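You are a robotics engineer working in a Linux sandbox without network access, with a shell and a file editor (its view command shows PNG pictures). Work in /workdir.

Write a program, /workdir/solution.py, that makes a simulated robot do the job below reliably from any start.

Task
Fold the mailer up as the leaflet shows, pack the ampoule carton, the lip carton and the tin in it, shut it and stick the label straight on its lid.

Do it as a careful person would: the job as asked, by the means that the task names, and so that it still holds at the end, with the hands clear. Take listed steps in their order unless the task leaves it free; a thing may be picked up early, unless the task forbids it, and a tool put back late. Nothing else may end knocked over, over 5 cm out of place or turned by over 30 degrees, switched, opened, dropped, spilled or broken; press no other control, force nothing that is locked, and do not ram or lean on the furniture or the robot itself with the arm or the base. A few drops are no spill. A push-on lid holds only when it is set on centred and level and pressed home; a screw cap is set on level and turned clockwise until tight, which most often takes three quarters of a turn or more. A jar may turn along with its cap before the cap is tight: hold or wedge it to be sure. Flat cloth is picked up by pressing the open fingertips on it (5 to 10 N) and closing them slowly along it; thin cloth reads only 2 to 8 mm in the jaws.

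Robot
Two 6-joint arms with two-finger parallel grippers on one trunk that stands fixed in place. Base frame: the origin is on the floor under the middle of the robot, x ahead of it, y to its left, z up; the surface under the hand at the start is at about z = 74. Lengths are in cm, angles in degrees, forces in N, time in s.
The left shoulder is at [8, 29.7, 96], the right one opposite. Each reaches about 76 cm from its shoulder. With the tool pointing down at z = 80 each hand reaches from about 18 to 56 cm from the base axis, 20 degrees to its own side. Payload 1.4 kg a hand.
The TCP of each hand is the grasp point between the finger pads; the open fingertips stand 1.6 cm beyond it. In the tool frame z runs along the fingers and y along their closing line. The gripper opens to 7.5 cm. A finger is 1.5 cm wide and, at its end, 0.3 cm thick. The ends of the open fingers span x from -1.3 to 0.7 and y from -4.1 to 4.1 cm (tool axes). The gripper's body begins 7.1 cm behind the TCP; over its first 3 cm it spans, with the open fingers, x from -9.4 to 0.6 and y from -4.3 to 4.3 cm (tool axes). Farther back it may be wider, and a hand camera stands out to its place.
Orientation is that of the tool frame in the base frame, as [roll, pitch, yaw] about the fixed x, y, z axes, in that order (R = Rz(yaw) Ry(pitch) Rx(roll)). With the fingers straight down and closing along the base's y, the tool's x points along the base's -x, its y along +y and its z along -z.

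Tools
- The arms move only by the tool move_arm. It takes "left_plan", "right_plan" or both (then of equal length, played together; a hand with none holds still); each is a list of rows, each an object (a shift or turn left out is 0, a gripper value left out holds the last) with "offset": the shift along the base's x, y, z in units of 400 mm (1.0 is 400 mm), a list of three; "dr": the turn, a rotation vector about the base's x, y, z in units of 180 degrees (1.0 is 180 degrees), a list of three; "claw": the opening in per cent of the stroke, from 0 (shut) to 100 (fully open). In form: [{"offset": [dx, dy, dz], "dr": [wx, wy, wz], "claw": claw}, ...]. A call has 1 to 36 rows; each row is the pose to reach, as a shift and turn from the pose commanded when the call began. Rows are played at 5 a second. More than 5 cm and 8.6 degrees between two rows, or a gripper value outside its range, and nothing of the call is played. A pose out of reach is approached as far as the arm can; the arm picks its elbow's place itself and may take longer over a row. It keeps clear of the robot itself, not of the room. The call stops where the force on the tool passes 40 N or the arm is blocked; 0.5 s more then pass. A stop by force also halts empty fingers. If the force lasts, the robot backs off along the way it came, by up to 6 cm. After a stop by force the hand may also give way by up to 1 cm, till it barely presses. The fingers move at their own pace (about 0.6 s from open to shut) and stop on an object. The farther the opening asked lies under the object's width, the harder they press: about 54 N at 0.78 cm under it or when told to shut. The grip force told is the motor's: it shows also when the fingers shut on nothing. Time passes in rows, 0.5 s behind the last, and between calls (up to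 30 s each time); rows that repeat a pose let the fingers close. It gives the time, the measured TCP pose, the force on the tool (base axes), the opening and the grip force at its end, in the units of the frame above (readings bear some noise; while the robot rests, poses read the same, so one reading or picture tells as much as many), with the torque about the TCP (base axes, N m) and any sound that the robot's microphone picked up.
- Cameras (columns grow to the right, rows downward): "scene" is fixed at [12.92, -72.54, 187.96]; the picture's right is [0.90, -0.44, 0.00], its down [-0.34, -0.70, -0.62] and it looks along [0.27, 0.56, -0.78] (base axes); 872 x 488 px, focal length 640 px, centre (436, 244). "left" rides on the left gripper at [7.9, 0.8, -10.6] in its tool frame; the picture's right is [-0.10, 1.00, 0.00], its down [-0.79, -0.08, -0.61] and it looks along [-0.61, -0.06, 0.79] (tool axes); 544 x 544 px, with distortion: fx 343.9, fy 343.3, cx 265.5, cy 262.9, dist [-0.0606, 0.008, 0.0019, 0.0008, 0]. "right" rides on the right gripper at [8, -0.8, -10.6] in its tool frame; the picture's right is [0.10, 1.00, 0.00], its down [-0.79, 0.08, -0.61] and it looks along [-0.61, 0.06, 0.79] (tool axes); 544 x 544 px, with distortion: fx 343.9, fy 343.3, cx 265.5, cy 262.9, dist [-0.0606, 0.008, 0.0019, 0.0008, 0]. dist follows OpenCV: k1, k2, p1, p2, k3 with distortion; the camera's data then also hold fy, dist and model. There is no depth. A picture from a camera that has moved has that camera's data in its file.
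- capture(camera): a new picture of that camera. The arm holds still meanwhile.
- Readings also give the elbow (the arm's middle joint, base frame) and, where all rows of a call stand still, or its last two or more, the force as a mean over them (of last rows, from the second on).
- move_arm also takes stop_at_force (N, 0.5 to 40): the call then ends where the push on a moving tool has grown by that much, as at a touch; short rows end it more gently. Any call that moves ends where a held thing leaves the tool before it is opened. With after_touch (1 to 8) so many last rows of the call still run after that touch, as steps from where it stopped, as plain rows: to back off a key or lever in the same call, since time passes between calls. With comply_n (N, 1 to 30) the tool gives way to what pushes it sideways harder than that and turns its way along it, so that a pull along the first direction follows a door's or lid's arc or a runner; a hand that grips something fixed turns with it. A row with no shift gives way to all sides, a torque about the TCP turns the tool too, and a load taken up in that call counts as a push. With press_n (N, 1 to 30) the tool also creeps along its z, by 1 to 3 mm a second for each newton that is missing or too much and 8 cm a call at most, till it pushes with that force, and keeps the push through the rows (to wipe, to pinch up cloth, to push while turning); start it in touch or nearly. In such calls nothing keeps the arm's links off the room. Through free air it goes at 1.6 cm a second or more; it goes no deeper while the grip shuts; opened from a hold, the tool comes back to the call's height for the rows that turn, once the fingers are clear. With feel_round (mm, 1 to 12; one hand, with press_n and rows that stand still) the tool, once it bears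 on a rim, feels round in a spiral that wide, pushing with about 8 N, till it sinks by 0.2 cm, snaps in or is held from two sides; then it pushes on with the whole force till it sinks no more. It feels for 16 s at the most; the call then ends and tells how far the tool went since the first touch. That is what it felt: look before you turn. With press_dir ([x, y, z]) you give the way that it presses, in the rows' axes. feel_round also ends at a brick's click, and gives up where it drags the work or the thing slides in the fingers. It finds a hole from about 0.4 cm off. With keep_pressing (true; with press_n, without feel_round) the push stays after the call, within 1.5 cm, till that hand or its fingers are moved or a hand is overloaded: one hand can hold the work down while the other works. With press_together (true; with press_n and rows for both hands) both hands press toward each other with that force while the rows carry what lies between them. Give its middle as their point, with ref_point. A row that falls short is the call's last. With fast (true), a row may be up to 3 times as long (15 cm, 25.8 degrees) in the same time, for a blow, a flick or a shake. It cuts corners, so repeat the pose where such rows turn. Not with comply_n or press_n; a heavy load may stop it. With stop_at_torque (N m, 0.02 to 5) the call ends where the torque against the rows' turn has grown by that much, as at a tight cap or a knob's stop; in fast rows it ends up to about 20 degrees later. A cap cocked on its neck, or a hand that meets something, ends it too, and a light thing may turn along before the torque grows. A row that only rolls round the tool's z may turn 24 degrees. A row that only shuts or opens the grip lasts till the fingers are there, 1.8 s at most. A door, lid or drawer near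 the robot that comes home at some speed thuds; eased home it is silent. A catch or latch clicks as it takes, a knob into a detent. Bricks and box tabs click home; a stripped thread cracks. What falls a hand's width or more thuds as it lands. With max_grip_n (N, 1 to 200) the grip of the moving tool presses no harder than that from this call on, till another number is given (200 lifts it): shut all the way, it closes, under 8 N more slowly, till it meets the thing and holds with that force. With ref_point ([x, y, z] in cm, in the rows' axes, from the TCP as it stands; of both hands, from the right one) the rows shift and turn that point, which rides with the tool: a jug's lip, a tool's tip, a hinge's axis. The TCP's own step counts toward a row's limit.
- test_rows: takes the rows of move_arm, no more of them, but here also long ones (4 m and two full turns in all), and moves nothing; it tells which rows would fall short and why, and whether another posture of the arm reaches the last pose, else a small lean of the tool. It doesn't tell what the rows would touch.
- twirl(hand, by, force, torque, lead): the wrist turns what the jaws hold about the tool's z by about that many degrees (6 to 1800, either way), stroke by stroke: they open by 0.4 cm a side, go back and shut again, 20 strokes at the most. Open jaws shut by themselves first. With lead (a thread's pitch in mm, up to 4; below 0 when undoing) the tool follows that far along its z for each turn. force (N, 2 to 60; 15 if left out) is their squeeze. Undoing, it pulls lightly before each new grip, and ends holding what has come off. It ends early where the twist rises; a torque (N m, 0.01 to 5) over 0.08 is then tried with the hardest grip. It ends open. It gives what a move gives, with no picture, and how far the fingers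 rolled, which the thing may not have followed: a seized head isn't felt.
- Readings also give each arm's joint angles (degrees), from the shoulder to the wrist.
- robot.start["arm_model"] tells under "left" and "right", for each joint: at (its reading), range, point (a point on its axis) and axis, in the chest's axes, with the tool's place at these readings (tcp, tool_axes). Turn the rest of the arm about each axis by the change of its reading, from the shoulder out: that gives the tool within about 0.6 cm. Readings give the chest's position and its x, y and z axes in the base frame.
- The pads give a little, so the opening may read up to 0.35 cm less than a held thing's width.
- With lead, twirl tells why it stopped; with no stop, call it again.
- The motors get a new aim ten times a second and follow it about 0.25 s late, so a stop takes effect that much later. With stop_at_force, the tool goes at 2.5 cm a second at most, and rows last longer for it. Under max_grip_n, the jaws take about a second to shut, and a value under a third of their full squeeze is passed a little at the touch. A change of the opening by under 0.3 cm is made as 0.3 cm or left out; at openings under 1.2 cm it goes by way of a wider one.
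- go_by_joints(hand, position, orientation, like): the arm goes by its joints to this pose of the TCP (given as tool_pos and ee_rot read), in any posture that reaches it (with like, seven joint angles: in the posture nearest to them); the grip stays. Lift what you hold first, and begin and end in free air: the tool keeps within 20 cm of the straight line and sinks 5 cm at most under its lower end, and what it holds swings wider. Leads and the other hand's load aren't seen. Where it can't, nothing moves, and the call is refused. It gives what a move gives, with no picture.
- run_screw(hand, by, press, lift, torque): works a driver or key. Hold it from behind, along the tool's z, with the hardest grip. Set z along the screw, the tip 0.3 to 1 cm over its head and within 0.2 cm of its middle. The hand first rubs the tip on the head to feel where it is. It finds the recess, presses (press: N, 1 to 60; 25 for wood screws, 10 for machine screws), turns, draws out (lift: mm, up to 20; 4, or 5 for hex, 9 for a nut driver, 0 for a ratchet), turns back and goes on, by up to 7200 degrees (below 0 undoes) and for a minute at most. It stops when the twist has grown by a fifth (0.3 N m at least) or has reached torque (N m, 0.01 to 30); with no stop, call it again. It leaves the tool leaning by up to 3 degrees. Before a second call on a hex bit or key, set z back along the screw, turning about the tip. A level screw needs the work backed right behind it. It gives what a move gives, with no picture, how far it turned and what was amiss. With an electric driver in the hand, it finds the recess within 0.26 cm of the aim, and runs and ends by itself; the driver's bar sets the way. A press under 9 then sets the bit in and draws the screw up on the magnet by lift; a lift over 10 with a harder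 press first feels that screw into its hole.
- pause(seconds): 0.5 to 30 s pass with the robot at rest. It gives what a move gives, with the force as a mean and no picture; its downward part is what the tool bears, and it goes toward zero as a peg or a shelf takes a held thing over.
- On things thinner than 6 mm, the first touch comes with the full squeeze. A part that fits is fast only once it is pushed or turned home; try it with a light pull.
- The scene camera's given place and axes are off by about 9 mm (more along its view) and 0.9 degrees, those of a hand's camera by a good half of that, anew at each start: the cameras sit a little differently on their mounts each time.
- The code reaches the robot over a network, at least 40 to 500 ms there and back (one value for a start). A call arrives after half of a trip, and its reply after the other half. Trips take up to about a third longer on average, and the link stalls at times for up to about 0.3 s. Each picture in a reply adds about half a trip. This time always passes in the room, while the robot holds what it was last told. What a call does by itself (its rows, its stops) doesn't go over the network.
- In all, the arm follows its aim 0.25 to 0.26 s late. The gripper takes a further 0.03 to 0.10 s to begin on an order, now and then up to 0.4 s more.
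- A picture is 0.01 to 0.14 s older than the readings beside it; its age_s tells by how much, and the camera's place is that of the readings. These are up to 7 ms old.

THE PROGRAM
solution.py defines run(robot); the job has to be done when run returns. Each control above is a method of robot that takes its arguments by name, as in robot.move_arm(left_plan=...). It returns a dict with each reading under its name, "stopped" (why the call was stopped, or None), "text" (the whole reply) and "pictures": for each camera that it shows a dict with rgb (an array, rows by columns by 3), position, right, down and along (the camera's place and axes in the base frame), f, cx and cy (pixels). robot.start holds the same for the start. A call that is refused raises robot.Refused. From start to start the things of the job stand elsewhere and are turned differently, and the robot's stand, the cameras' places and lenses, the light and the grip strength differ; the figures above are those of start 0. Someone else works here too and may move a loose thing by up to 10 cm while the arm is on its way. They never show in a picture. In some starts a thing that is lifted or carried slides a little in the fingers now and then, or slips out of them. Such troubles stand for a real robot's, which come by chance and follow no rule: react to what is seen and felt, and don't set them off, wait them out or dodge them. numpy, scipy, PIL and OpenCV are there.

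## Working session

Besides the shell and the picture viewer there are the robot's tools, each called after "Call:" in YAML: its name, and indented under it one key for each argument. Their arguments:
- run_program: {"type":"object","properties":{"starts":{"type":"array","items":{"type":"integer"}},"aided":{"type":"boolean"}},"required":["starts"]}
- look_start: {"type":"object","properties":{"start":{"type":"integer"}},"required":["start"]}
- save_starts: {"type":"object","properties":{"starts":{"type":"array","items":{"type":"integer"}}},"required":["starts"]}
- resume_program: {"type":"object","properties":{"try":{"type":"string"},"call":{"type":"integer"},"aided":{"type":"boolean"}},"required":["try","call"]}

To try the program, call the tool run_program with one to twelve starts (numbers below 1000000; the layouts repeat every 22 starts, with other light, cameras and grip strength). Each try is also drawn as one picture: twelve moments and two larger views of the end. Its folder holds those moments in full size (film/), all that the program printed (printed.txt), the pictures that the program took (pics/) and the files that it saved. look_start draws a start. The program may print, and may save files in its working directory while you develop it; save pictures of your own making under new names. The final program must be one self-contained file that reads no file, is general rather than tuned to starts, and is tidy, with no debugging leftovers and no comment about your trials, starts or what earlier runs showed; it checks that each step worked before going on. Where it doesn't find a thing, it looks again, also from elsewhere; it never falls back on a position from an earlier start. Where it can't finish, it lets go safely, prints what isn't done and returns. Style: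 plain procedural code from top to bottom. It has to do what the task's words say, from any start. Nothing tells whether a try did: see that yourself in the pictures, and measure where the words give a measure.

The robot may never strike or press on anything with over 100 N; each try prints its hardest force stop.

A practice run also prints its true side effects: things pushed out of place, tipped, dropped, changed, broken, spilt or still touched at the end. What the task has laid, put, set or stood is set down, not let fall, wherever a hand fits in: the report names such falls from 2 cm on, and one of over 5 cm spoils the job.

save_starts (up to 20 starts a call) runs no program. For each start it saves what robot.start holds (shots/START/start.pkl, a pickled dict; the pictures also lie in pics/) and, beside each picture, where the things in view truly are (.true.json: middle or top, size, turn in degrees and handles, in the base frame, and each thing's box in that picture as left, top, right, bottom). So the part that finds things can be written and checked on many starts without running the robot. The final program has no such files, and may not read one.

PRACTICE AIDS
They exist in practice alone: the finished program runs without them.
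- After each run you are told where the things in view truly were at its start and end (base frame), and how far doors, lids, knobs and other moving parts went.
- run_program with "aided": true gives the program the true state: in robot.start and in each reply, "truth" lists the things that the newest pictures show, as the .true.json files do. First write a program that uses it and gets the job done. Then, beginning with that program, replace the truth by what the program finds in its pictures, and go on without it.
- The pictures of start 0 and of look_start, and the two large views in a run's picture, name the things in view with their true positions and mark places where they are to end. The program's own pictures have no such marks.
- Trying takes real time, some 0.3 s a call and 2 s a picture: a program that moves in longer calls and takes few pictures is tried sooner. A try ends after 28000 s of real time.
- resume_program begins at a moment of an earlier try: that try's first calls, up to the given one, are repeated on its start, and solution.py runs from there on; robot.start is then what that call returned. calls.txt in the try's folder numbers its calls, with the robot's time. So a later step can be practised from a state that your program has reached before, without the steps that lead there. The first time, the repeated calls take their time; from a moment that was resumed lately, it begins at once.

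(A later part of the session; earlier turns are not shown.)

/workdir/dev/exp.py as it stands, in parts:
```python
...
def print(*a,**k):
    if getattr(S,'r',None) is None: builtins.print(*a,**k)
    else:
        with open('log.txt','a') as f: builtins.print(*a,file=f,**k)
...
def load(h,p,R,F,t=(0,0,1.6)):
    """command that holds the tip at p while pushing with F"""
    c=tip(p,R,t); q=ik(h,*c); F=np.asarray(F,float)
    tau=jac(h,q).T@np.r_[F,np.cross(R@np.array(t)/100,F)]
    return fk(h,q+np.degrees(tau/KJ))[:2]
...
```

```bash
cd /workdir && cat src/40_fold.py src/45_walls.py
```

```text
# ---------------------------------------------------------------- laying the blank straight

def room_round(pose):
    """The room between the flat blank at this pose and the tray or the feeder."""
    points = placed(pose, BLANK_OUTLINE)
    rooms = []
    for name in ('tray', 'feeder'):
        local = (points - placed(S.places[name], np.zeros(3))) @ about(Z, S.places[name][2])
        beyond = np.abs(local[:, :2]) - np.array(SIZES[name][:2]) / 2
        rooms.append((length(np.maximum(beyond, 0)) + np.minimum(beyond.max(1), 0)).min())
    return rooms


def work_pose(x):
    """The straight pose at this distance that leaves most room beside the side flaps and suits both arms."""
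    def cost(y):
        tray, feeder = room_round((x, y, -90))
        return 3 * max(4.5 - tray, 0) + 3 * max(6 - feeder, 0) + 0.25 * abs(y)
    return np.array([x, min(np.arange(-22, 22, 0.5), key=cost), -90])


def next_pose(goal):
    """Where the next drag should take the blank: nearer to the goal, clear of the other things, on the table."""
    turn = wrap(goal[2] - S.mailer[2])
    turn /= np.ceil(max(abs(turn), 1) / 40)

    def cost(pose):
        total = 0.2 * length(pose[:2] - goal[:2])
        for share in (0.35, 0.7, 1):
            on_way = S.mailer + share * (pose - S.mailer)
            ahead = placed(on_way, BLANK_OUTLINE)[:, 0]
            total += sum(max(1.5 - room, 0) for room in room_round(on_way))
            total += max(max(BEAM[0] + 1.5, S.edge - 7) - ahead.min(), 0) + max(ahead.max() - S.edge - 46.5, 0)
        return total
    shifts = np.arange(-10, 10.1, 1.25)
    return min((np.array([goal[0] + dx, goal[1] + dy, S.mailer[2] + turn]) for dx, dy in product(shifts, shifts)), key=cost)


def drag(target):
    """Both hands press on the card and carry it over the table to the target pose."""
    start = S.mailer.copy()
    poses = [start + share * (target - start) for share in np.linspace(0, 1, 5)]
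    spots = list(product(np.linspace(-4.5, 4.5, 4), (1, 3, 8)))
    if S.folds.get('front wall', 0) < 5:
        spots += [*product((-15, -12, -8, 8, 12, 15), (-2, 1, 3)), *product((-6, 0, 6), (-9, -3, 15))]
    spots = np.pad(spots, ((0, 0), (0, 1)))
    tracks = np.array([placed(pose, spots) for pose in poses])
    middle = tracks[2].mean(0)
    plans = {}
    for hand in HANDS:
        liked = np.array([min(middle[0] - 2, 42), 0.7 * middle[1] - 9 * OUTWARD[hand], TABLE])
        off_table = np.maximum(S.edge + 3 - tracks[..., 0].min(0), 0)
        track = tracks[:, np.argmin(length(tracks[2] - liked) + 9 * off_table)]

        def make(lean, forward, yaw):
            R = tool(lean, forward, yaw)
            ahead = about(Z, 90) @ (track[-1] - track[0]) * (OUTWARD[hand], 1, 0)
            pull = 3.8 * ahead / max(length(ahead), 0.5)
            steps = ([(track[0], 9, 0), (track[0], 1.5, 0), (track[0], -0.1, 0), (track[0], -0.1, -8 * Z)]
                     + [(p, -0.1, pull - 8 * Z) for p in track] + [(track[-1], -0.1, -7 * Z), (track[-1], 0, 0), (track[-1], 9, 0)])
            return [at(hand, (0, 0, CARD + dip(R) + z), R, push=push + np.zeros(3), pose=(*p[:2], -90)) for p, z, push in steps]
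        other = swept('left', plans['left']) if plans else None
        plans[hand] = make(**choose(hand, make, obstacles(), other, lean=(25, 35, 15), forward=(10, 20, 30, 0), yaw=(0, 20, 40)))
    arrive({hand: ways[0] for hand, ways in plans.items()})
    for part, cm in ((slice(1, 2), 3), (slice(2, -1), 0.9), (slice(-1, None), 3)):
        if not move({hand: ways[part] for hand, ways in plans.items()}, cm, settle=0):
            raise Failed('the hands were stopped while they moved the blank')
    S.mailer = target


def arrive(goals):
    """Brings both hands to their goals, the one first that the other is less in the way of."""
    cloud = obstacles()
    costs = {hand: trouble(hand, [goal], cloud, standing(OTHER[hand])) for hand, goal in goals.items()}
    order = sorted(goals, key=costs.get)
    if costs[order[0]] > 6:
        park(order[1])
    for hand in order:
        travel(hand, goals[hand])


def lay_straight(x):
    for _ in range(9):
        goal = work_pose(x)
        if length(goal[:2] - S.mailer[:2]) < 1.5 and abs(wrap(goal[2] - S.mailer[2])) < 5:
            return
        drag(next_pose(goal))
        find_mailer()
    raise Failed('the blank could not be laid straight')


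# ---------------------------------------------------------------- creasing flaps that lie on the table

def hold_down(hand, places, avoid, sweeps=(), force=25):
    """Presses the mailer on the table with the shut fingers, out of the way of the other hand's waypoints."""
    def make(place, lean, forward, yaw):
        R = tool(lean, forward, yaw)
        return [at(hand, (*place, z + CARD + dip(R)), R, push=push)
                for z, push in ((9, (0, 0, 0)), (1.8, (0, 0, 0)), (-0.1, (0, 0, 0)), (-0.1, (0, 0, -force)))]
    chosen = choose(hand, make, obstacles(sweeps=sweeps), swept(OTHER[hand], avoid),
                    place=places, lean=(20, 30, 10, 40), forward=(10, 0, 20, -10), yaw=(0, -25, 25, -50, 50))
    arrive({hand: make(**chosen)[0], OTHER[hand]: avoid[0]})
    look(hand)
    ways = make(**chosen)
    stroke(hand, ways[:2], cm=3, settle=0)
    stroke(hand, ways[2:], cm=0.7)


def let_go(hand):
    here = S.aim[hand]
    stroke(hand, [shifted(here, 0.3 * Z), shifted(here, 8.5 * Z)], cm=2.5, settle=0)


# A flap that lies on the table: a point of its hinge, the way it runs from there and how far.
Flap = namedtuple('Flap', 'hinge runs span')


def round_hinge(flap, angle, radius, behind=0.45, lowest=0.5):
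    """The place just behind the flap's outer face at this angle and distance from its hinge."""
    c, s = cos_sin(angle)
    place = flap.hinge + flap.runs * (radius * c + behind * s)
    return place + Z * max(CARD / 2 + radius * s - behind * c, lowest)


def leaning(flap, R, lean):
    return about(np.cross(flap.runs, Z), -lean) @ R


def pry_ways(hand, flap, R, floor=0.0, edge=0.0):
    """The upright finger meets the table beside the flap, pushes on its edge and lifts it by friction."""
    def beside(out, z, inward=0, down=0):
        return at(hand, flap.hinge + flap.runs * (flap.span + 0.3 + out) + z * Z, R, push=-inward * flap.runs - down * Z)
    lift = []
    for angle in np.linspace(0, 48, 4):
        c, s = cos_sin(angle)
        lift.append(at(hand, flap.hinge + flap.runs * (0.3 + edge + flap.span * c) + Z * (floor + 0.3 + flap.span * s), R,
                       push=-7.5 * (c * flap.runs + 0.3 * s * Z)))
    return SimpleNamespace(over=[beside(1.3, 9), beside(1.3, 3)], touch=[beside(1.3, dip(R)), beside(1.3, dip(R) - 0.1, down=6)],
                           push=[beside(1.3, floor, 2, 4), beside(0, floor, 10, 4), beside(0, floor, 7.5, 3)], lift=lift,
                           leave=[beside(0.5, 0.75 * flap.span + 0.5), beside(1.8, 0.6 * flap.span)])


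def joined(parts):
    return [way for ways in vars(parts).values() for way in ways]


def pry(hand, flap, R):
    stroke(hand, pry_ways(hand, flap, R).over, cm=3)
    look(hand)
    ways = pry_ways(hand, flap, R)
    stroke(hand, ways.over[1:] + ways.touch, cm=0.8)
    floor = tip_on_mailer(hand)[2]
    stroke(hand, pry_ways(hand, flap, R, floor).push, cm=0.6)
    edge = np.clip((tip_on_mailer(hand) - flap.hinge) @ flap.runs - flap.span - 0.3, -0.8, 0.8)
    ways = pry_ways(hand, flap, R, floor, edge)
    stroke(hand, ways.lift, cm=1.6, settle=0)
    stroke(hand, ways.leave, cm=2)


def scoop_ways(hand, flap, R, leans, radius, top):
    """The leaning finger gets under the raised edge and carries the flap round its hinge to the top angle."""
    def way(angle, distance, push=(0, 0, 0)):
        tilted = leaning(flap, R, np.interp(angle, (0, 70), leans))
        return at(hand, round_hinge(flap, angle, distance, lowest=dip(tilted) + 0.15), tilted, push=push)
    span = flap.span
    enter = [way(30, span + 3), way(0, span + 1.5), way(0, span - 0.6), way(20, span - 0.9), way(40, span - 1.4)]
    carry = [way(angle, radius) for angle in np.linspace(60, top, 2 + int(top - 60) // 18)]
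    if top < 170:
        return SimpleNamespace(enter=enter, carry=carry, leave=[way(top - 25, span), way(top - 40, span + 3)])
    return SimpleNamespace(enter=enter, carry=carry + [way(top + 3, radius, -4 * Z)],
                           leave=[way(150, radius), way(120, radius), way(95, radius + 0.5), way(72, span + 0.5), way(62, span + 4)])


def crease(hand, name, flap, postures, leans, radius, top, hold_places, pressed=0.0):
    """Lifts a flap off the table and folds it to the top angle, while the other hand holds the blank down."""
    cloud = obstacles(without=[name])
    upright = choose(hand, lambda R: joined(pry_ways(hand, flap, R)), cloud, None, R=postures)['R']
    scoop = choose(hand, lambda R, leans: joined(scoop_ways(hand, flap, R, leans, radius, top)), cloud, None, R=postures, leans=leans)
    path = joined(pry_ways(hand, flap, upright)) + joined(scoop_ways(hand, flap, radius=radius, top=top, **scoop))
    hold_down(OTHER[hand], hold_places, path, [{name: angle} for angle in np.arange(90, top + 1, 40)])
    for _ in range(3):
        pry(hand, flap, upright)
        look(hand)
        if raised(name):
            break
    ways = scoop_ways(hand, flap, radius=radius, top=top, **scoop)
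    stroke(hand, ways.enter[:1], cm=3, settle=0)
    stroke(hand, ways.enter[1:] + ways.carry, settle=1 + round(5 * pressed))
    stroke(hand, ways.leave, cm=1.8)
    look(hand)
    let_go(OTHER[hand])


def raised(name):
    return True


def fold_front_wall():
    flap = Flap(np.array([2.5, -FLOOR_V, 0]), -Y, WALL)
    crease('right', 'front wall', flap, [tool(lean, spin=90) for lean in (12, 20, 5)], [(25, 35), (15, 30), (8, 25), (4, 15)],
           4.8, 172, [(0, 3.8), (1, 3.8), (2, 4.2)])


def lift_side_flap(hand):
    flap = Flap(np.array([17.5, 0, 0]), X, FLAP_U - 17.5)
    crease(hand, hand + ' inner wall', flap, [tool(0, forward, yaw) for yaw in (0, 15) for forward in (5, 12, 18)],
           [(45, 45), (35, 40), (25, 35)], 5, 85, [(3, 0), (5, 0)])


def fold_back_ear(hand):
    flap = Flap(np.array([EAR_U, 8.5, 0]), X, 5.1)
    crease(hand, hand + ' back ear', flap, [tool(0, forward, yaw) for yaw in (0, 15, 25) for forward in (8, 15, 22)],
           [(45, 45), (35, 40), (25, 35)], 3.5, 172, [(3, 4), (5, 3.5)], pressed=1.5)


# ---------------------------------------------------------------- folding flaps that stand

def pinch_fold_ways(hand, hinge, runs, toward, R, radius, start):
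    """One open finger leads a standing flap round its hinge; then both press it flat on the panel it hangs on."""
    def way(angle, distance=radius, behind=0.5):
        c, s = cos_sin(angle)
        height = distance * s - behind * c
        gap = height + 0.5 if angle > 95 else 4.3
        return at(hand, hinge + runs * (distance * c + behind * s) + toward * height, R, gap, finger=toward)
    first = min(start, 20) - 25
    return SimpleNamespace(
        enter=[shifted(way(first), 6.5 * Z), way(first)],
        carry=[way(angle) for angle in (*np.linspace(first, 90, 6)[1:], 110, 130, 150)],
        leave=[way(150), way(130), way(110), way(90, behind=1.0), shifted(way(90, behind=1.0), 6.5 * Z)])


def hold_front_wall(hand, avoid):
    """Takes the front wall from above, sets it a little short of upright and presses it on the table."""
    def make(u, lean):
        R = about(X, 4) @ tool(lean, spin=90)
        return [at(hand, (u, -FLOOR_V - 0.25, z), R, gap, (0, 0, -down))
                for z, gap, down in ((10, 4, 0), (3.8, 4, 0), (3.8, 0, 0), (3.8, 0, 14))]
    chosen = choose(hand, make, obstacles(without=['front wall']), swept(OTHER[hand], avoid), u=(3.5, 5), lean=(15, 25))
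    arrive({hand: make(**chosen)[0], OTHER[hand]: avoid[0]})
    look(hand)
    ways = make(**chosen)
    stroke(hand, ways[:2], cm=2.5)
    grip(hand, 0)
    stroke(hand, ways[3:])


def release(hand, gap=4, back=7):
    stroke(hand, [shifted(S.aim[hand], 0)], settle=0)
    grip(hand, gap)
    stroke(hand, [shifted(S.aim[hand], back * Z)], cm=2.5, settle=0)


def fold_front_ear(hand):
    name = hand + ' front ear'

    def make(lean, forward):
        hinge = np.array([EAR_U + 0.3, -FLOOR_V - 0.15, 2.6])
        return pinch_fold_ways(hand, hinge, X, Y, tool(lean, forward, spin=90), 3.6, S.folds.get(name, 0))
    chosen = choose(hand, lambda **choice: joined(make(**choice)), obstacles(without=[name, 'front wall']), None,
                    lean=(28, 20, 12), forward=(6, 0))
    hold_front_wall(OTHER[hand], joined(make(**chosen)))
    look(hand)
    ways = make(**chosen)
    stroke(hand, ways.enter, cm=2.5, settle=0)
    for way in ways.carry: stroke(hand, [way])
    grip(hand, 0, force=15)
    for way in ways.leave: stroke(hand, [way], max_grip_n=200)
    look(hand)
    release(OTHER[hand])


# ---------------------------------------------------------------- the back wall and the double side walls

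def back_wall_ways(hand, start, end, forward):
    """The fingers take the standing back ear from above and turn with it round the back wall's hinge."""
    def way(angle, gap=0.0, back_off=0.0):
        R = tool(0, forward + angle - start)
        pinch = np.array([EAR_U + 0.2, FLOOR_V, CARD / 2]) + about(X, angle) @ (0, 4.9, 2.9)
        return at(hand, pinch + (1.2 - back_off) * R[:, 2], R, gap)
    return SimpleNamespace(take=[way(start, 4, 7), way(start, 4, 4), way(start, 4)],
                           carry=[way(angle) for angle in np.linspace(start, end, 9)],
                           back=[way(angle) for angle in np.linspace(end, 0.5 * (end - 5), 4)],
                           leave=[way(0.5 * (end - 5), 4), way(0.5 * (end - 5), 4, 7)])


def raise_back_wall(hand):
    """Raises the back wall in two goes, as the wrist cannot turn far enough in one, and keeps hold of it."""
    path = joined(back_wall_ways(hand, 0, 64, -2)) + joined(back_wall_ways(hand, 27, 86, -2))
    hold_down(OTHER[hand], [(3, -1), (5, -1), (1, -1)], path, [{'back wall': angle} for angle in (30, 60, 75, 88)], force=8)
    for end in (64, 86):
        stroke(hand, back_wall_ways(hand, S.folds.get('back wall', 0), end, -2).take[:1], cm=2.5)
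        look(hand)
        ways = back_wall_ways(hand, S.folds.get('back wall', 0), end, -2)
        stroke(hand, ways.take, cm=2)
        grip(hand, 0, force=40)
        stroke(hand, ways.carry, degrees=5)
        look(hand)
        if end < 80:
            stroke(hand, ways.back)
            grip(hand, 4)
            stroke(hand, ways.leave, cm=2.5)
            expect(back_wall=27)
    expect(back_wall=86)
    let_go(OTHER[hand])


def roll_ways(hand, forward):
    """The shut fingers raise the side flap; then one holds the outer wall while the other leads the inner wall down."""
    flap = Flap(np.array([FLOOR_U, -0.7, 0]), X, FLAP_U - FLOOR_U)

    def behind(angle, radius, lean, gap):
        R = tool(lean, forward)
        return at(hand, round_hinge(flap, angle, radius, lowest=1.0), R, gap, finger=Z)

    def astride(outer, inner):
        across = np.array(inner) - outer
        R = tool(np.degrees(np.arctan2(across[1], -across[0])), forward)
        return at(hand, ((outer[0] + inner[0]) / 2, flap.hinge[1], (outer[1] + inner[1]) / 2), R, length(across))
    return SimpleNamespace(
        enter=[behind(25, 18, 45, 0), behind(0, 16, 45, 0), behind(0, 12, 45, 0)],
        carry=[behind(20, 11.3, 50, 0), behind(40, 10.8, 58, 2.5), behind(55, 10.6, 62, 5), behind(72, 10.6, 62, 7.3),
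               behind(88, 10.6, 62, 7.3), astride((10.5, 3.6), (7.2, 10.2))],
        roll=[astride((10.45, 3.6), (6.1, 8.8)), astride((10.45, 3.6), (5.7, 7.1)), astride((10.45, 3.6), (6, 5.4)),
              astride((10.45, 3.4), (7, 3.9)), astride((10.45, 2.6), (8.4, 2.6))])


def roll_side(hand):
    parts = [f'{hand} {name}' for name in ('outer wall', 'wall top', 'inner wall', 'front ear', 'back ear')]
    chosen = choose(hand, lambda forward: joined(roll_ways(hand, forward)), obstacles(without=parts), standing(OTHER[hand]),
                    forward=(28, 24, 20, 15))
    travel(hand, roll_ways(hand, **chosen).enter[0])
    look(hand)
    ways = roll_ways(hand, **chosen)
    stroke(hand, ways.enter, cm=1.8)
    for way in ways.carry + ways.roll:
        stroke(hand, [way], max_grip_n=200)
    look(hand)
    stroke(hand, [at(hand, (9.6, -0.3, 1.6), tool(0, chosen['forward']), 2.4, push=(0, 0, -6))])
    grip(hand, 0)
    log(list(S.reply), S.reply.get('sound'))
    stroke(hand, [S.aim[hand]._replace(push=-14 * Z)])
    look(hand)
    expect(**{hand + ' outer wall': 90, hand + ' wall top': 80, hand + ' inner wall': 100})
```

```bash
cd /workdir && cat dev/aid.py dev/truthlook.py dev/t1.py dev/t6.py dev/t7.py dev/t8.py dev/mk dev/lg dev/sheet.py
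```

```text
# ================================================================ development aids
import builtins, pickle, json, base64, sys, time
np.set_printoptions(precision=2, suppress=True, linewidth=200)
T = {}; QS = []
DRY = __name__ == '__main__'
def log(*a):
    if DRY: builtins.print(*a)
    else:
        with open('log.txt', 'a') as f: builtins.print(*a, file=f)
def note(r):
    for t in r.get('truth') or []: T[t['name']] = t
def short(n): return ''.join(w[0] if w not in ('wing', 'top') else w[0].upper() for w in n.split())
def angles(r):
    d = {t['name'].replace('mailer ', ''): t for t in r.get('truth') or []}
    m = d.get('mailer')
    return (f"{m['centre'][0]},{m['centre'][1]},{m['yaw']:.0f} t{m.get('tilt')} " if m else '') + ' '.join(short(n) + ':%.0f' % t['now'] for n, t in sorted(d.items()) if 'now' in t and abs(t['now']) > 1.5)
class Spy:
    def __init__(self, robot): self.r = robot; self.start = robot.start; self.n = 0; self.Refused = robot.Refused; self.looks = []
    def move_arm(self, **kw):
        r = self.r.move_arm(**kw); self.n += 1; note(r)
        extra = [l for l in r['text'].split('\n') if l and not l.startswith(('left_', 'right_', 'left joints allow', 'right joints allow', 'time_s', 'chest', 'truth', 'stops so'))]
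        if extra or r['stopped']: log('   TEXT', (r['stopped'] or '')[:75], [e[:150] for e in extra if not e.startswith('stopped')], r['left_ft_force'], r['right_ft_force'])
        return r
    def capture(self, camera):
        r = self.r.capture(camera=camera); self.n += 1; note(r)
        log(f'#{self.n + BASE} cap {camera[0]}', angles(r))
        self.looks.append(dict(call=self.n + BASE, camera=camera, truth=dict(T), fresh=[t['name'] for t in r.get('truth') or []], state=state(), reply={k: v for k, v in r.items() if k not in ('pictures', 'truth')}))
        if not DRY: pickle.dump(self.looks, open('looks.pkl', 'wb'))
        return r
    def __getattr__(self, k): return getattr(self.r, k)
def state(): return pickle.loads(pickle.dumps({k: (v if k not in ('aim', 'sent') else {h: tuple(w) for h, w in v.items()}) for k, v in vars(S).items() if k not in ('robot', 'reply')}))
def checkpoint(name):
    log(f'== CHECKPOINT {name} call {S.robot.n + BASE} t={S.reply["time_s"]}')
    if not DRY: pickle.dump((S.robot.n + BASE, state(), T), open(f'cp_{name}.pkl', 'wb'))
def why(arm, cloud, other):
    c = arm.centres[:arm.real]; d, i = cloud.query(c); d = d - arm.radii; r, b = np.unravel_index(d.argmin(), d.shape)
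    loc = (cloud.data[i[r, b]] - placed(S.mailer, np.zeros(3))) @ about(Z, S.mailer[2])
    out = 'cloud %.1f ball %d row %d/%d at %s' % (d.min(), b, r, arm.real, loc.round(0))
    out += ' table %.1f' % (c[..., 2] - TABLE - arm.radii)[:, :len(ARM_BALLS)].min()
    out += ' beam %.1f' % (np.hypot(np.maximum(arm.centres[:, 5:, 0] - BEAM[0], 0), np.maximum(arm.centres[:, 5:, 2] - BEAM[1], 0)) - arm.radii[5:]).min()
    if other is not None: out += ' arm %.1f' % min((length(arm.centres[:, :, None] - o[None, None]) - arm.radii[:, None] - other.radii).min() for o in other.centres)
    return out
_move, _choose = move, choose
def move(plans, *a, **k):
    ok = _move(plans, *a, **k)
    if not DRY and ok:
        for h in plans: QS.append((h, loaded_joints(h, [S.aim[h]]), loaded_joints(h, [S.sent[h]])[0], S.lead[h], S.reply[h + '_joint angles'], S.aim[h].push))
        pickle.dump(QS, open('qs.pkl', 'wb'))
    f = sys._getframe(1); names = []
    while f and len(names) < 2:
        if f.f_code.co_name not in ('stroke', 'grip'): names.append(f'{f.f_code.co_name}:{f.f_lineno}')
        f = f.f_back
    if VERBOSE and not DRY and (VERBOSE > 1 or not names[0].startswith(('travel', 'let_go')) or not ok):
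        B = about(Z, S.mailer[2])
        for h, w in plans.items():
            f1 = lambda v: ' '.join('%.1f' % x for x in v)
            log(f'#{S.robot.n + BASE} {names[0].split(":")[0]} {h[0]} tip {f1(tip_on_mailer(h))} err {f1((reading(h).p - w[-1].p) @ B * (OUTWARD[h], 1, 1))} F {" ".join("%.0f" % x for x in np.array(S.reply[h + "_ft_force"]) @ B * (OUTWARD[h], 1, 1))} g{S.reply[h + "_finger_gap"]} |', angles(S.reply))
    return ok
def choose(hand, make, cloud, other, **choices):
    t = time.time(); c = _choose(hand, make, cloud, other, **choices); ways = make(**c); arm = swept(hand, ways)
    cost = trouble(hand, ways, cloud, other)
    if cost > 3 or (DRY and '-v' in sys.argv):
        log('  choose', sys._getframe(1).f_code.co_name, hand[0], {k: (v if np.ndim(v) < 2 else [i for i, x in enumerate(choices[k]) if x is v][0]) for k, v in c.items()},
            'cost %.1f margin %.0f q3 %.0f strain %.0f room %.1f (%.1fs)' % (cost, limit_margin(arm.q), arm.q[:, 2].min(), arm.strain, room_for(arm, cloud, other), time.time() - t), why(arm, cloud, other) if room_for(arm, cloud, other) < 1 else '')
    return c
_stroke = stroke
def stroke(hand, ways, *a, **k):
    if sys._getframe(1).f_code.co_name == 'travel':
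        arm = swept(hand, [S.aim[hand]._replace(push=np.zeros(3)), *ways]); room = room_for(arm, obstacles(), standing(OTHER[hand]))
        if room < 0.5: log('  TRAVEL', hand, sys._getframe(2).f_code.co_name, 'room %.1f margin %.0f' % (room, limit_margin(arm.q)), why(arm, obstacles(), standing(OTHER[hand])))
    return _stroke(hand, ways, *a, **k)
def expect(**k):
    if DRY: S.folds.update({a.replace('_', ' '): b for a, b in k.items()})
def pose_of(t): return np.array([t['centre'][0], t['centre'][1], t['yaw']])
def from_truth():
    if DRY and hasattr(S, 'mailer'): return
    S.mailer = pose_of(T['mailer'])
    S.folds.update({n[7:].replace('lid wing', 'wing'): t['now'] for n, t in T.items() if 'now' in t and n.startswith('mailer ')})
    for a, b in (('tray', 'goods tray'), ('feeder', 'label feeder'), ('label', 'label')):
        if b in T: S.places[a] = pose_of(T[b])
    if 'feeder' not in S.places: S.places['feeder'] = np.r_[placed(S.places['label'], (0, 4.3, 0))[:2], S.places['label'][2]]
    if 'tray' not in S.places: S.places['tray'] = np.array([T['tin']['centre'][0] + 3.2, T['tin']['centre'][1], -90])
    S.edge = S.places['label'][0] - 21.5
class Dry:
    Refused = RuntimeError
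    def __init__(self, start):
        self.start = pickle.load(open(f'/workdir/shots/{start}/start.pkl', 'rb')); self.time = 0; self.pics = 0
        self.start['truth'] = sum((json.load(open(f'/workdir/shots/{start}/pics/000_{c}.true.json'))['things'] for c in ('scene', 'left', 'right')), [])
        self.s = {k: v for k, v in self.start.items() if k != 'truth'}; self.s['text'] = ''
    def move_arm(self, **kw):
        for h in HANDS:
            for r in kw.get(h + '_plan', [])[-1:]:
                self.s[h + '_tool_pos'] = np.array(self.s[h + '_tool_pos']) + 40 * np.array(r['offset'])
                self.s[h + '_ee_rot'] = Rotation.from_matrix(turned(180 * np.array(r['dr'])) @ Rotation.from_euler('xyz', self.s[h + '_ee_rot'], degrees=True).as_matrix()).as_euler('xyz', degrees=True)
                self.s[h + '_finger_gap'] = r['claw'] * 0.075; n = len(kw[h + '_plan'])
        self.s['time_s'] = round(self.s['time_s'] + 0.8 + 0.2 * n, 1)
        return dict(self.s)
    def capture(self, camera): return dict(self.s)
def begin(robot):
    global BASE
    S.robot = Spy(robot); S.reply = robot.start; note(robot.start)
    S.aim, S.sent, S.lead, S.folds, S.places = {}, {}, {}, {}, {}
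    S.slip, S.twist = {h: np.zeros(3) for h in HANDS}, {h: np.eye(3) for h in HANDS}
    for h in HANDS: start_from_reading(h, robot.start[h + '_finger_gap'])
    if RESUME:
        BASE, st, t = pickle.loads(base64.b64decode(RESUME)); T.update(t)
        for k, v in st.items(): setattr(S, k, v if k not in ('aim', 'sent') else {h: Way(*w) for h, w in v.items()})
        if not DRY: note(robot.start)
        else:
            for h, w in S.sent.items(): robot.s.update({h + '_tool_pos': w.p - FINGERTIP * w.R[:, 2], h + '_ee_rot': Rotation.from_matrix(w.R).as_euler('xyz', degrees=True)})
BASE, VERBOSE, RESUME = 0, 1, None
def look(hand):
    S.robot.capture(camera=hand); from_truth()
def find_mailer():
    S.robot.capture(camera='scene'); from_truth()
if DRY:
    def tip_on_mailer(hand): return (S.aim[hand].p - placed(S.mailer, np.zeros(3))) @ about(Z, S.mailer[2]) * (OUTWARD[hand], 1, 1)
def expect(**k):
    if DRY: S.folds.update({a.replace('_', ' '): b for a, b in k.items()})
def run(robot):
    begin(robot); from_truth()
    lay_straight(max(S.edge + 14.5, 36.5)); checkpoint('straight')
    fold_front_wall(); expect(front_wall=92); checkpoint('front')
    fold_front_ear('right'); expect(right_front_ear=98)
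    fold_front_ear('left'); expect(left_front_ear=98); checkpoint('frontears')
    if S.mailer[0] > max(S.edge + 7, 40) + 2: lay_straight(max(S.edge + 7, 40))
    for h in ('right', 'left'):
        lift_side_flap(h); expect(**{h + ' inner wall': 15, h + ' wall top': 15, h + ' outer wall': 8})
        fold_back_ear(h); expect(**{h + ' back ear': 98})
    checkpoint('flat')
def run(robot):
    global VERBOSE
    begin(robot); from_truth()
    flap = Flap(np.array([5.0, -FLOOR_V, 0]), -Y, WALL); h='right'
    R = tool(0, 0, spin=90)
    R2 = tool(15, 10, spin=90)
    def carry(angle, radius=5.6, F=0, u=6.5):
        c, s = cos_sin(angle)
        f = Flap(np.array([u, -FLOOR_V, 0]), -Y, WALL)
        return at(h, round_hinge(f, angle, radius), R2, push=F * (s * Y + c * Z))
    hold_down('left', [(-1, 3.8), (0, 3.8), (1, 3.8)], joined(pry_ways(h, flap, R)) + [carry(a) for a in (90, 130, 172)], [{'front wall': 90}], force=18)
    stroke('left', [S.aim['left']._replace(push=S.aim['left'].push - 4 * X)])
    VERBOSE = 0
    def tip(): return tip_on_mailer(h) - S.aim[h].gap / 2 * Y
    def say(tag):
        log(tag, S.reply['time_s'], 'tip', tip(), 'F', S.reply['right_ft_force'], 'L', S.reply['left_ft_force'], angles(S.reply), T.get('mailer front wall', {}).get('now'))
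    def way(r, z, inward=0, down=0, lean=0, yaw=12, fwd=11, gap=6):
        R = about(Z, -yaw) @ about(X, fwd) @ tool(lean, spin=90)
        return at(h, flap.hinge + flap.runs * r + (z + 0.5 * abs(R[2, 0])) * Z + 0.55 * (1 - cos_sin(lean)[0]) * X, R, gap, -inward * flap.runs - down * Z, finger=-Y)
    F = 7.5
    for mode in ('cam', 'lift'):
        stroke(h, [way(8.3, 3, lean=-3)], cm=3); look(h)
        stroke(h, [way(8.3, 0.1, lean=-3), way(8.3, 0, 0, 6, lean=-3)], cm=0.8)
        floor = tip()[2] - 3 * np.sin(np.radians(11))
        stroke(h, [way(8.3, floor, 2, 4, -3), way(6.9, floor, 9, 4, -3), way(6.9, floor, F, 4, -3)], cm=0.6); say('pushed')
        edge = np.clip((tip() - flap.hinge) @ flap.runs - flap.span, -0.8, 0.8)
        log('floor edge', floor, edge)
        z, down = (floor, 3) if mode == 'cam' else (floor + 0.8, 0)
        if mode == 'lift': stroke(h, [way(6.8 + edge, z + 0.2, F, down, -3)], settle=0); say('up')
        for lean, yaw in ((18, 12), (38, 12), (38, -15)):
            stroke(h, [way(6.8 + edge, z, F, down, lean, yaw)], settle=0); say('cam')
        look(h)
        for angle in np.arange(12, 73, 12):
            c, s = cos_sin(angle)
            stroke(h, [way(edge + 6.8 * c - 0.1, floor - 0.9 + 6.8 * s, F * (1 - angle / 250), -min(angle / 10, 2), 38 - angle / 3, -15 + angle / 5, 11 + min(angle / 3, 8), 6 - angle / 20)], cm=1.6, settle=0); say('lift')
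            if not DRY and angle > 20 and T['mailer front wall']['now'] < 3: break
        else: break
        stroke(h, [way(6, 6), way(8.3, 6)], cm=2)
    else: return
    checkpoint('up'); look(h)
    c, s = cos_sin(72)
    stroke(h, [way(6.8 * c + 2.5, 7.5, 0, 0, 15, 0, 10, 2.4), way(6.8 * c + 5, 9, 0, 0, 15, 0, 10, 0)]); look(h)
    stroke(h, [carry(20, 8.5), carry(15, 6.5), carry(40, 6, 2), carry(60, 5.6, 3)])
    for angle, F in ((80, 4), (100, 5), (120, 6), (140, 7), (160, 8), (175, 9)):
        stroke(h, [carry(angle, F=F)]); say('carry %d' % angle)
    stroke(h, [carry(175, F=15)]); say('press')
    stroke(h, [carry(175, F=6), carry(150, F=4), carry(120, F=2), carry(95), carry(80), carry(70, 8)]); say('back')
    look(h); let_go('left'); checkpoint('front')
def run(robot):
    begin(robot); from_truth()
    stroke('right', [S.aim['right']._replace(push=-9 * Z)])
    roll_side('left'); checkpoint('roll1')
    grip('right', 3); stroke('right', [shifted(S.aim['right'], -4 * S.aim['right'].R[:, 2] + 3 * Z), shifted(S.aim['right'], -6 * S.aim['right'].R[:, 2] + 8 * Z)], cm=2); expect(back_wall=84)
    roll_side('right'); checkpoint('roll2')
    release('left'); release('right'); park('left'); park('right'); find_mailer(); checkpoint('box')
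def edge_of(side):
    o, t, i = (T[f'mailer {side} {n}']['now'] for n in ('outer wall', 'wall top', 'inner wall'))
    d = lambda a: np.array(cos_sin(a))
    return (o, t, i), (np.array([10.33, 0.15]) + 6.79 * d(o) + 0.68 * d(o + t) + 6.55 * d(o + t + i)).round(2)
def run(robot):
    global VERBOSE
    begin(robot); from_truth(); h = 'left'; VERBOSE = 0
    def say(tag):
        S.robot.capture(camera=h); log(tag, S.reply[h + '_finger_gap'], S.reply[h + '_grasp_force'], S.reply[h + '_ft_force'], *edge_of(h))
    say('start')
    stroke(h, [S.aim[h]._replace(push=-4 * Z)]); say('eased')
    for f in (25, 12, 6, 3): grip(h, 0, force=f); say(f'force {f}')
    for g in (1.2, 1.5): grip(h, g); say(f'gap {g}')
    grip(h, 0, force=8); say('again 8')
    grip(h, 3.5); say('open')
    stroke(h, [shifted(S.aim[h], 8 * Z)], cm=2.5); say('up')
    R = tool(0, 15, spin=90)
    R = tool(0, 15, yaw=60)
    stroke(h, [at(h, (9.8, -0.5, 10), R)], cm=2.5); say('over')
    for f in (0, 6, 14, 24):
        stroke(h, [at(h, (9.8, -0.5, 7.3), R, push=-f * Z)], cm=0.8); say(f'press {f}')
    stroke(h, [at(h, (9.8, -0.5, 11), R)]); say('off')
    checkpoint('seated')
#!/usr/bin/env python3
"""mk TEST [-r cp.pkl] [-d starts...] [-u]: builds solution.py from src + dev aids, and dry-runs it"""
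import sys,glob,base64,subprocess,os
os.chdir('/workdir'); a=sys.argv[1:]
parts=sorted(glob.glob('src/*.py'))+['dev/aid.py']+([] if '-u' in a else ['dev/truthlook.py'])+[a[0]]
s=''.join(open(p).read() for p in parts)
if '-r' in a: s+='RESUME = %r\n'%base64.b64encode(open(a[a.index('-r')+1],'rb').read())
s+='''if DRY:
    run(Dry(int(sys.argv[1]))); print('dry ok', S.reply['time_s'], 's', S.robot.n, 'calls', len(S.robot.looks), 'looks')
'''
open('solution.py','w').write(s); compile(s,'solution.py','exec')
if '-d' in a:
    for k in a[a.index('-d')+1:]:
        if not k.isdigit(): break
        r=subprocess.run(['python3','solution.py',k]+(['-v'] if '-v' in a else []),capture_output=True,text=True)
        print('--- start',k); print('\n'.join(l for l in r.stdout.split('\n') if l and ' cap ' not in l and 'CHECKP' not in l)+r.stderr[-600:])
#!/bin/bash
# lg [run-number-or-dir] [grep pattern]
cd /workdir; if [ -z "$1" ] || [ "$1" = - ]; then d=$(ls -d runs/* | tail -1); else d=$(ls -d runs/$1* | tail -1); fi; echo $d; grep -E "${2:-.}" $d/log.txt | cut -c1-200; cat $d/printed.txt | tail -8
import sys, cv2, numpy as np, os
# usage: sheet.py out cols scale files...   (hand pictures are turned upright)
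out,cols,sc=sys.argv[1],int(sys.argv[2]),float(sys.argv[3]); ims=[]
for f in sys.argv[4:]:
    im=cv2.imread(f)
    if im.shape[0]==im.shape[1] and '/pics/' in f: im=im[::-1,::-1].copy()
    im=cv2.resize(im,None,fx=sc,fy=sc,interpolation=cv2.INTER_AREA if sc<1 else cv2.INTER_CUBIC)
    cv2.putText(im,os.path.basename(f)[:-4],(4,14),0,0.5,(0,255,255),1); ims.append(im)
rows=[]
for k in range(0,len(ims),cols):
    g=ims[k:k+cols]; H=max(i.shape[0] for i in g)
    rows.append(np.hstack([np.pad(i,((0,H-i.shape[0]),(0,0),(0,0))) for i in g]))
W=max(r.shape[1] for r in rows)
cv2.imwrite(out,np.vstack([np.pad(r,((0,0),(0,W-r.shape[1]),(0,0))) for r in rows]))
```

```bash
cd /workdir && ls v | head -80; ls runs/046_start1 runs/046_start1/pics; dev/lg 046; cat shots/1/pics/000_scene.true.json | python3 -c "
import json,sys
d=json.load(sys.stdin)
for t in d['things']: print(t)
"
```

```text
a.png
b.png
defl.py
lay.py
leaf.png
qs.py
reach.py
rect.py
sc0.png
sc12.png
sc18.png
sc6.png
top.py
runs/046_start1:
calls.txt
cp_seated.pkl
film
film.png
log.txt
looks.pkl
pics
printed.txt
qs.pkl
solution.py

runs/046_start1/pics:
311_left.json
311_left.png
312_left.json
312_left.png
314_left.json
314_left.png
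316_left.json
316_left.png
318_left.json
318_left.png
320_left.json
320_left.png
322_left.json
322_left.png
324_left.json
324_left.png
326_left.json
326_left.png
328_left.json
328_left.png
331_left.json
331_left.png
333_left.json
333_left.png
335_left.json
335_left.png
337_left.json
337_left.png
339_left.json
339_left.png
341_left.json
341_left.png
343_left.json
343_left.png
345_left.json
345_left.png
runs/046_start1
#261 cap l 37.8,-7.3,-91 t0 bw:86 lfe:90 liw:112 low:90 lwT:68 rbe:90 rfe:92 rwT:9
start 0.86 37.2 [1.8, -1.8, 19.0] (90.0, 68.3, 111.7) [9.7  0.64]
#263 cap l 37.8,-7.3,-91 t0 bw:86 lfe:90 liw:112 low:90 lwT:68 rbe:90 rfe:92 rwT:9
eased 0.86 36.7 [-2.3, 2.2, 3.7] (90.0, 68.4, 111.6) [9.7  0.64]
#265 cap l 37.8,-7.3,-91 t0 bw:86 lfe:90 liw:112 low:90 lwT:68 rbe:90 rfe:92 rwT:9
force 25 0.86 36.4 [-2.3, 2.4, 3.9] (90.0, 68.4, 111.6) [9.7  0.64]
#267 cap l 37.8,-7.3,-91 t0 bw:86 lfe:90 liw:112 low:90 lwT:68 rbe:90 rfe:92 rwT:9
force 12 0.86 36.9 [-2.8, 3.5, 4.0] (90.0, 68.4, 111.6) [9.7  0.64]
#269 cap l 37.8,-7.3,-91 t0 bw:86 lfe:90 liw:112 low:90 lwT:68 rbe:90 rfe:92 rwT:9
force 6 0.86 36.9 [-1.7, 3.0, 3.7] (90.0, 68.4, 111.6) [9.7  0.64]
#271 cap l 37.8,-7.3,-91 t0 bw:86 lfe:90 liw:112 low:90 lwT:68 rbe:90 rfe:92 rwT:9
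force 3 0.86 36.8 [-1.2, 2.0, 4.4] (90.0, 68.5, 111.6) [9.71 0.64]
#273 cap l 37.8,-7.3,-91 t0 bw:86 lfe:90 liw:109 low:90 lwT:69 rbe:90 rfe:92 rwT:9
gap 1.2 1.16 0.5 [0.8, -0.7, -0.5] (89.9, 69.4, 108.9) [9.5  0.63]
#275 cap l 37.8,-7.3,-91 t0 bw:86 lfe:90 liw:109 low:90 lwT:69 rbe:90 rfe:92 rwT:9
gap 1.5 1.46 0.0 [0.6, -0.5, -0.1] (89.8, 69.4, 108.9) [9.5  0.64]
#277 cap l 37.8,-7.3,-91 t0 bw:86 lfe:90 liw:110 low:90 lwT:70 rbe:90 rfe:92 rwT:9
again 8 0.88 17.7 [1.3, -1.5, 0.6] (90.0, 69.5, 110.5) [9.69 0.63]
#279 cap l 37.8,-7.3,-91 t0 bw:86 lfe:89 liw:96 low:89 lwT:70 rbe:90 rfe:92 rwT:9
open 3.5 0.2 [0.7, -1.8, 0.1] (89.0, 69.6, 96.3) [8.11 0.86]
#281 cap l 37.9,-7.2,-91 t0 lfe:88 liw:64 low:51 lwT:52 rbe:90 rfe:92 rwT:9
up 3.48 0.1 [2.7, -1.8, -2.8] (51.2, 51.8, 63.6) [8.06 7.62]
#283 cap l 37.9,-7.2,-91 t0 lbe:89 lfe:88 liw:64 low:51 lwT:52 rbe:90 rfe:92
over 0.0 41.0 [-4.3, 3.6, -0.1] (51.2, 51.8, 63.6) [8.06 7.62]
#285 cap l 37.9,-7.2,-91 t0 lbe:89 lfe:88 liw:65 low:51 lwT:53 rbe:90 rfe:92
press 0 0.0 40.6 [-0.5, -0.5, 3.5] (50.6, 53.4, 65.2) [8.04 7.28]
#287 cap l 37.9,-7.2,-91 t0 lbe:89 lfe:89 liw:65 low:51 lwT:53 rbe:90 rfe:92
press 6 0.0 40.8 [-0.4, 0.1, 7.9] (51.0, 53.4, 65.2) [7.99 7.27]
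#289 cap l 37.9,-7.2,-91 t0 lbe:89 lfe:90 liw:66 low:51 lwT:52 rbe:90 rfe:92
press 14 0.0 41.2 [-1.2, 2.1, 14.4] (51.1, 52.5, 66.1) [7.99 7.27]
#291 cap l 37.9,-7.2,-91 t0 lbe:90 lfe:90 liw:72 low:52 lwT:47 rbe:90 rfe:92
press 24 0.0 41.3 [-1.2, 0.8, 26.4] (51.8, 47.1, 71.7) [7.96 7.23]
#293 cap l 37.9,-7.2,-91 t0 lbe:90 lfe:90 liw:66 lwT:48 rbe:90 rfe:92 rwT:9
off 0.0 41.2 [0.7, -0.6, -1.7] (51.8, 48.4, 66.0) [8.05 7.72]
== CHECKPOINT seated call 293 t=423.0
{'name': 'mailer', 'centre': [40.7, -3.7, 74.1], 'size': [20.6, 11.3, 0.3], 'yaw': -99.0, 'tilt': 0, 'foot_top_z': [74.0, 74.3], 'box': [399, 241, 523, 319]}
{'name': 'ampoule carton', 'centre': [54.5, 28.5, 75.2], 'size': [5.2, 11.5, 1.6], 'yaw': -88.0, 'tilt': 0, 'foot_top_z': [74.4, 76.0], 'box': [263, 176, 294, 242]}
{'name': 'mailer inside', 'top': [41.1, -3.8, 74.3], 'size': [16.2, 8.6], 'yaw': -99.0}
{'name': 'lip carton', 'centre': [36.5, 28.5, 75.2], 'size': [8.5, 4.6, 1.6], 'yaw': -88.0, 'tilt': 0, 'foot_top_z': [74.4, 76.0], 'box': [249, 293, 301, 324]}
{'name': 'tin', 'centre': [43.8, 28.5, 75.2], 'size': [5.6, 5.6, 1.7], 'yaw': -90.0, 'tilt': 0, 'foot_top_z': [74.4, 76.1], 'box': [259, 250, 293, 283]}
{'name': 'label', 'centre': [47.0, -42.6, 81.5], 'size': [6.0, 8.0, 0.0], 'yaw': -90.0, 'tilt': 0, 'foot_top_z': [81.4, 81.6], 'box': [673, 202, 715, 249]}
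{'name': 'label feeder', 'centre': [51.3, -42.6, 77.7], 'size': [12.0, 11.8, 7.5], 'yaw': -90.0, 'tilt': 0, 'foot_top_z': [74.0, 81.5], 'box': [638, 169, 729, 243]}
{'name': 'mailer right inner wall', 'centre': [37.5, -24.7, 74.1], 'handles': [[37.1, -27.2, 74.1]], 'moves': 'turns', 'axis': [-0.99, 0.15, 0.0], 'pivot': [38.0, -21.3, 74.1], 'now': 0.0, 'shut_open': [90.0, 0.0], 'box': [562, 261, 604, 324]}
{'name': 'mailer right wall top', 'centre': [38.1, -21.0, 74.1], 'moves': 'turns', 'axis': [-0.99, 0.15, 0.0], 'pivot': [38.1, -20.7, 74.1], 'now': 0.0, 'shut_open': [90.0, 0.0], 'box': [558, 261, 565, 322]}
{'name': 'goods tray', 'centre': [47.0, 28.5, 74.6], 'size': [13.0, 30.0, 1.3], 'yaw': -90.0, 'tilt': 0, 'foot_top_z': [74.0, 75.3], 'box': [236, 169, 316, 336]}
{'name': 'mailer right outer wall', 'centre': [38.7, -17.3, 74.1], 'moves': 'turns', 'axis': [-0.99, 0.15, 0.0], 'pivot': [39.2, -13.9, 74.1], 'now': -0.0, 'shut_open': [90.0, 0.0], 'box': [518, 254, 562, 324]}
{'name': 'mailer right front ear', 'centre': [30.0, -14.8, 74.1], 'handles': [[30.1, -16.7, 74.1]], 'moves': 'turns', 'axis': [-0.99, 0.15, 0.0], 'pivot': [30.2, -12.2, 74.1], 'now': -0.0, 'shut_open': [90.0, 0.0], 'box': [513, 320, 546, 357]}
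{'name': 'mailer right back ear', 'centre': [47.6, -17.4, 74.1], 'handles': [[47.0, -19.3, 74.1]], 'moves': 'turns', 'axis': [-0.99, 0.15, 0.0], 'pivot': [48.2, -15.0, 74.1], 'now': 0.0, 'shut_open': [90.0, 0.0], 'box': [521, 219, 553, 256]}
{'name': 'mailer left inner wall', 'centre': [43.9, 17.2, 74.1], 'handles': [[44.3, 19.7, 74.1]], 'moves': 'turns', 'axis': [0.99, -0.15, 0.0], 'pivot': [43.4, 13.9, 74.1], 'now': 0.0, 'shut_open': [90.0, 0.0], 'box': [318, 236, 365, 298]}
{'name': 'mailer left front ear', 'centre': [33.8, 10.0, 74.1], 'handles': [[34.5, 11.8, 74.1]], 'moves': 'turns', 'axis': [0.99, -0.15, 0.0], 'pivot': [33.2, 7.5, 74.1], 'now': -0.0, 'shut_open': [90.0, 0.0], 'box': [367, 303, 401, 342]}
{'name': 'mailer left wall top', 'centre': [43.4, 13.6, 74.1], 'moves': 'turns', 'axis': [0.99, -0.15, 0.0], 'pivot': [43.3, 13.2, 74.1], 'now': 0.0, 'shut_open': [90.0, 0.0], 'box': [356, 238, 369, 298]}
```

View /workdir/start0/pics/000_scene.png

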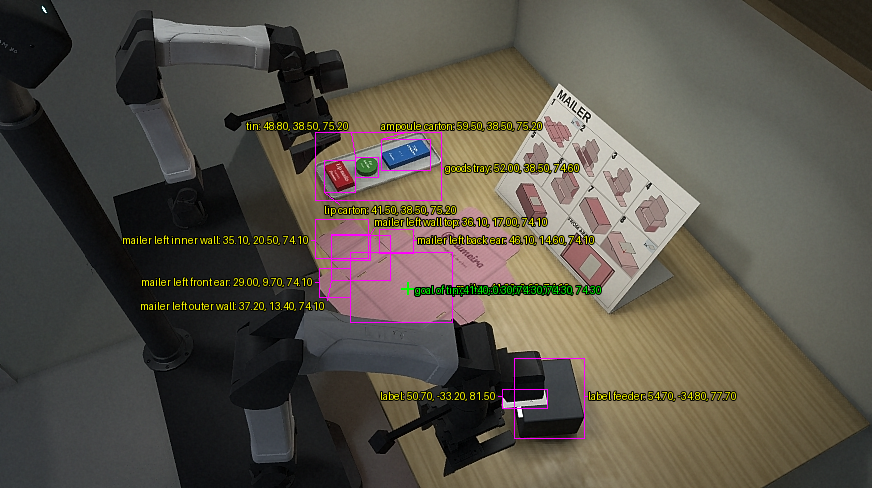

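```bash
cd /workdir && dev/lg 037 | cut -c1-170 | tail -42; ls runs/037_start1/pics | grep png | tr '\n' ' '; ls runs/045_start1/pics | grep png | tr '\n' ' '
```

```text
runs/037_start1
#144 run r tip 10.0 4.2 5.0 err -0.2 0.2 0.4 F 1 -4 -1 g0.2 | 40.5,-6.6,-95 t1 bw:86 lbe:96 rbe:88 riw:16 rwT:7
#145 cap r 40.5,-6.6,-95 t1 bw:86 lbe:96 rbe:88 riw:16 rwT:7
#147 cap l 40.5,-6.6,-95 t1 bw:86 liw:14 lwT:6 rbe:88 riw:16 rwT:7
#148 run l tip 22.8 -0.7 0.9 err 0.5 0.0 -0.1 F 3 1 -0 g0.0 | 40.5,-6.8,-94 t1 bw:86 liw:15 lwT:8 rbe:89 riw:16 rwT:7
#149 run l tip 8.9 -0.4 7.2 err 0.1 0.3 0.3 F 3 -3 4 g7.28 | 40.3,-7.0,-93 t1 bw:86 lbe:96 liw:25 low:91 lwT:15 rbe:90 rwT:7
#150 cap l 40.3,-7.0,-93 t1 bw:86 liw:25 low:91 lwT:15 rbe:90 rwT:7
#151 run l tip 8.9 0.2 6.7 err 0.2 0.4 0.5 F 4 -2 -1 g6.76 | 40.3,-7.1,-94 t1 bw:86 liw:35 low:91 lwT:28 rbe:90 rwT:7
#152 run l tip 8.3 0.3 6.3 err -0.2 0.6 0.9 F 2 -2 -0 g5.92 | 40.3,-7.2,-94 t1 bw:86 liw:36 low:91 lwT:50 rbe:90 rwT:7
#153 run l tip 7.9 0.5 5.4 err -0.8 0.7 0.9 F 3 -4 2 g4.84 | 40.3,-7.2,-94 t0 bw:86 liw:34 low:91 lwT:74 rbe:90 rwT:7
#154 run l tip 8.2 0.5 4.7 err -0.9 0.7 1.0 F 2 -3 3 g3.5 | 40.3,-7.2,-94 t0 bw:86 liw:35 low:90 lwT:98 rbe:90 rwT:7
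#155 run l tip 8.8 0.5 4.2 err -1.1 0.7 1.6 F 4 -4 7 g1.94 | 40.2,-7.4,-94 t0 bw:87 liw:62 low:90 lwT:99 rbe:90 rwT:7
#156 cap l 40.2,-7.4,-94 t0 bw:87 liw:62 low:90 lwT:99 rbe:90 rwT:7
== CHECKPOINT r1 call 156 t=274.1
#157 run l tip 9.1 -0.1 2.2 err -0.5 0.2 1.0 F 4 -3 12 g2.48 | 40.2,-7.1,-94 t0 bw:86 liw:65 low:89 lwT:97 rbe:90 rwT:7
#158 cap l 40.2,-7.1,-94 t0 bw:86 lbe:89 liw:65 low:89 lwT:97 rbe:90 rwT:7
#159 run l tip 9.0 -0.1 2.2 err -0.3 0.2 1.0 F 4 -3 12 g1.86 | 40.2,-7.2,-94 t0 bw:86 lbe:91 liw:91 low:90 lwT:77 rbe:90 rwT:7
#160 run l tip 9.2 -0.1 2.2 err -0.1 0.2 1.0 F 3 -2 13 g1.24 | 40.2,-7.3,-94 t0 bw:86 lbe:91 liw:106 low:90 lwT:69 rbe:90 rwT:7
#161 run l tip 9.3 -0.1 2.2 err -0.0 0.1 1.0 F 2 -1 13 g0.84 | 40.2,-7.4,-94 t0 bw:86 lbe:90 liw:111 low:90 lwT:69 rbe:91 rwT:7
#162 cap l 40.2,-7.4,-94 t0 bw:86 liw:111 low:90 lwT:69 rbe:91 rwT:7
#163 run l tip 9.7 -0.3 2.1 err 0.1 0.0 0.9 F 2 -2 20 g0.84 | 40.2,-7.4,-94 t0 bw:86 liw:111 low:90 lwT:69 rbe:91 rwT:7
#164 cap l 40.2,-7.4,-94 t0 bw:86 liw:111 low:90 lwT:69 rbe:91 rwT:7
== CHECKPOINT rolled call 164 t=281.2
#165 run l tip 9.9 -0.1 1.3 err 0.3 0.2 0.1 F 4 -4 -0 g4.04 | 40.2,-7.3,-94 t0 bw:86 liw:100 low:90 lwT:79 rbe:90 riw:16 rwT:7
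#166 cap l 40.2,-7.3,-94 t0 bw:86 liw:100 low:90 lwT:79 rbe:90 riw:16 rwT:7
#167 run r tip 9.5 4.6 4.9 err 0.1 0.2 0.3 F -1 1 -2 g3.0 | 40.2,-7.3,-94 t0 bw:83 liw:100 low:90 lwT:80 rbe:90 riw:16 rwT:7
#168 cap r 40.2,-7.3,-94 t0 bw:83 liw:100 low:90 lwT:80 rbe:90 riw:16 rwT:7
#169 cap s 40.2,-7.3,-94 t0 bw:83 liw:100 low:90 lwT:80 rbe:90 riw:16 rwT:7
178_scene.png 180_right.png 182_left.png 185_left.png 192_left.png 194_left.png 198_left.png 200_left.png 202_left.png 205_right.png 206_scene.png 292_left.png 305_left.png 310_left.png 314_right.png 328_right.png 332_right.png 342_scene.png 
```

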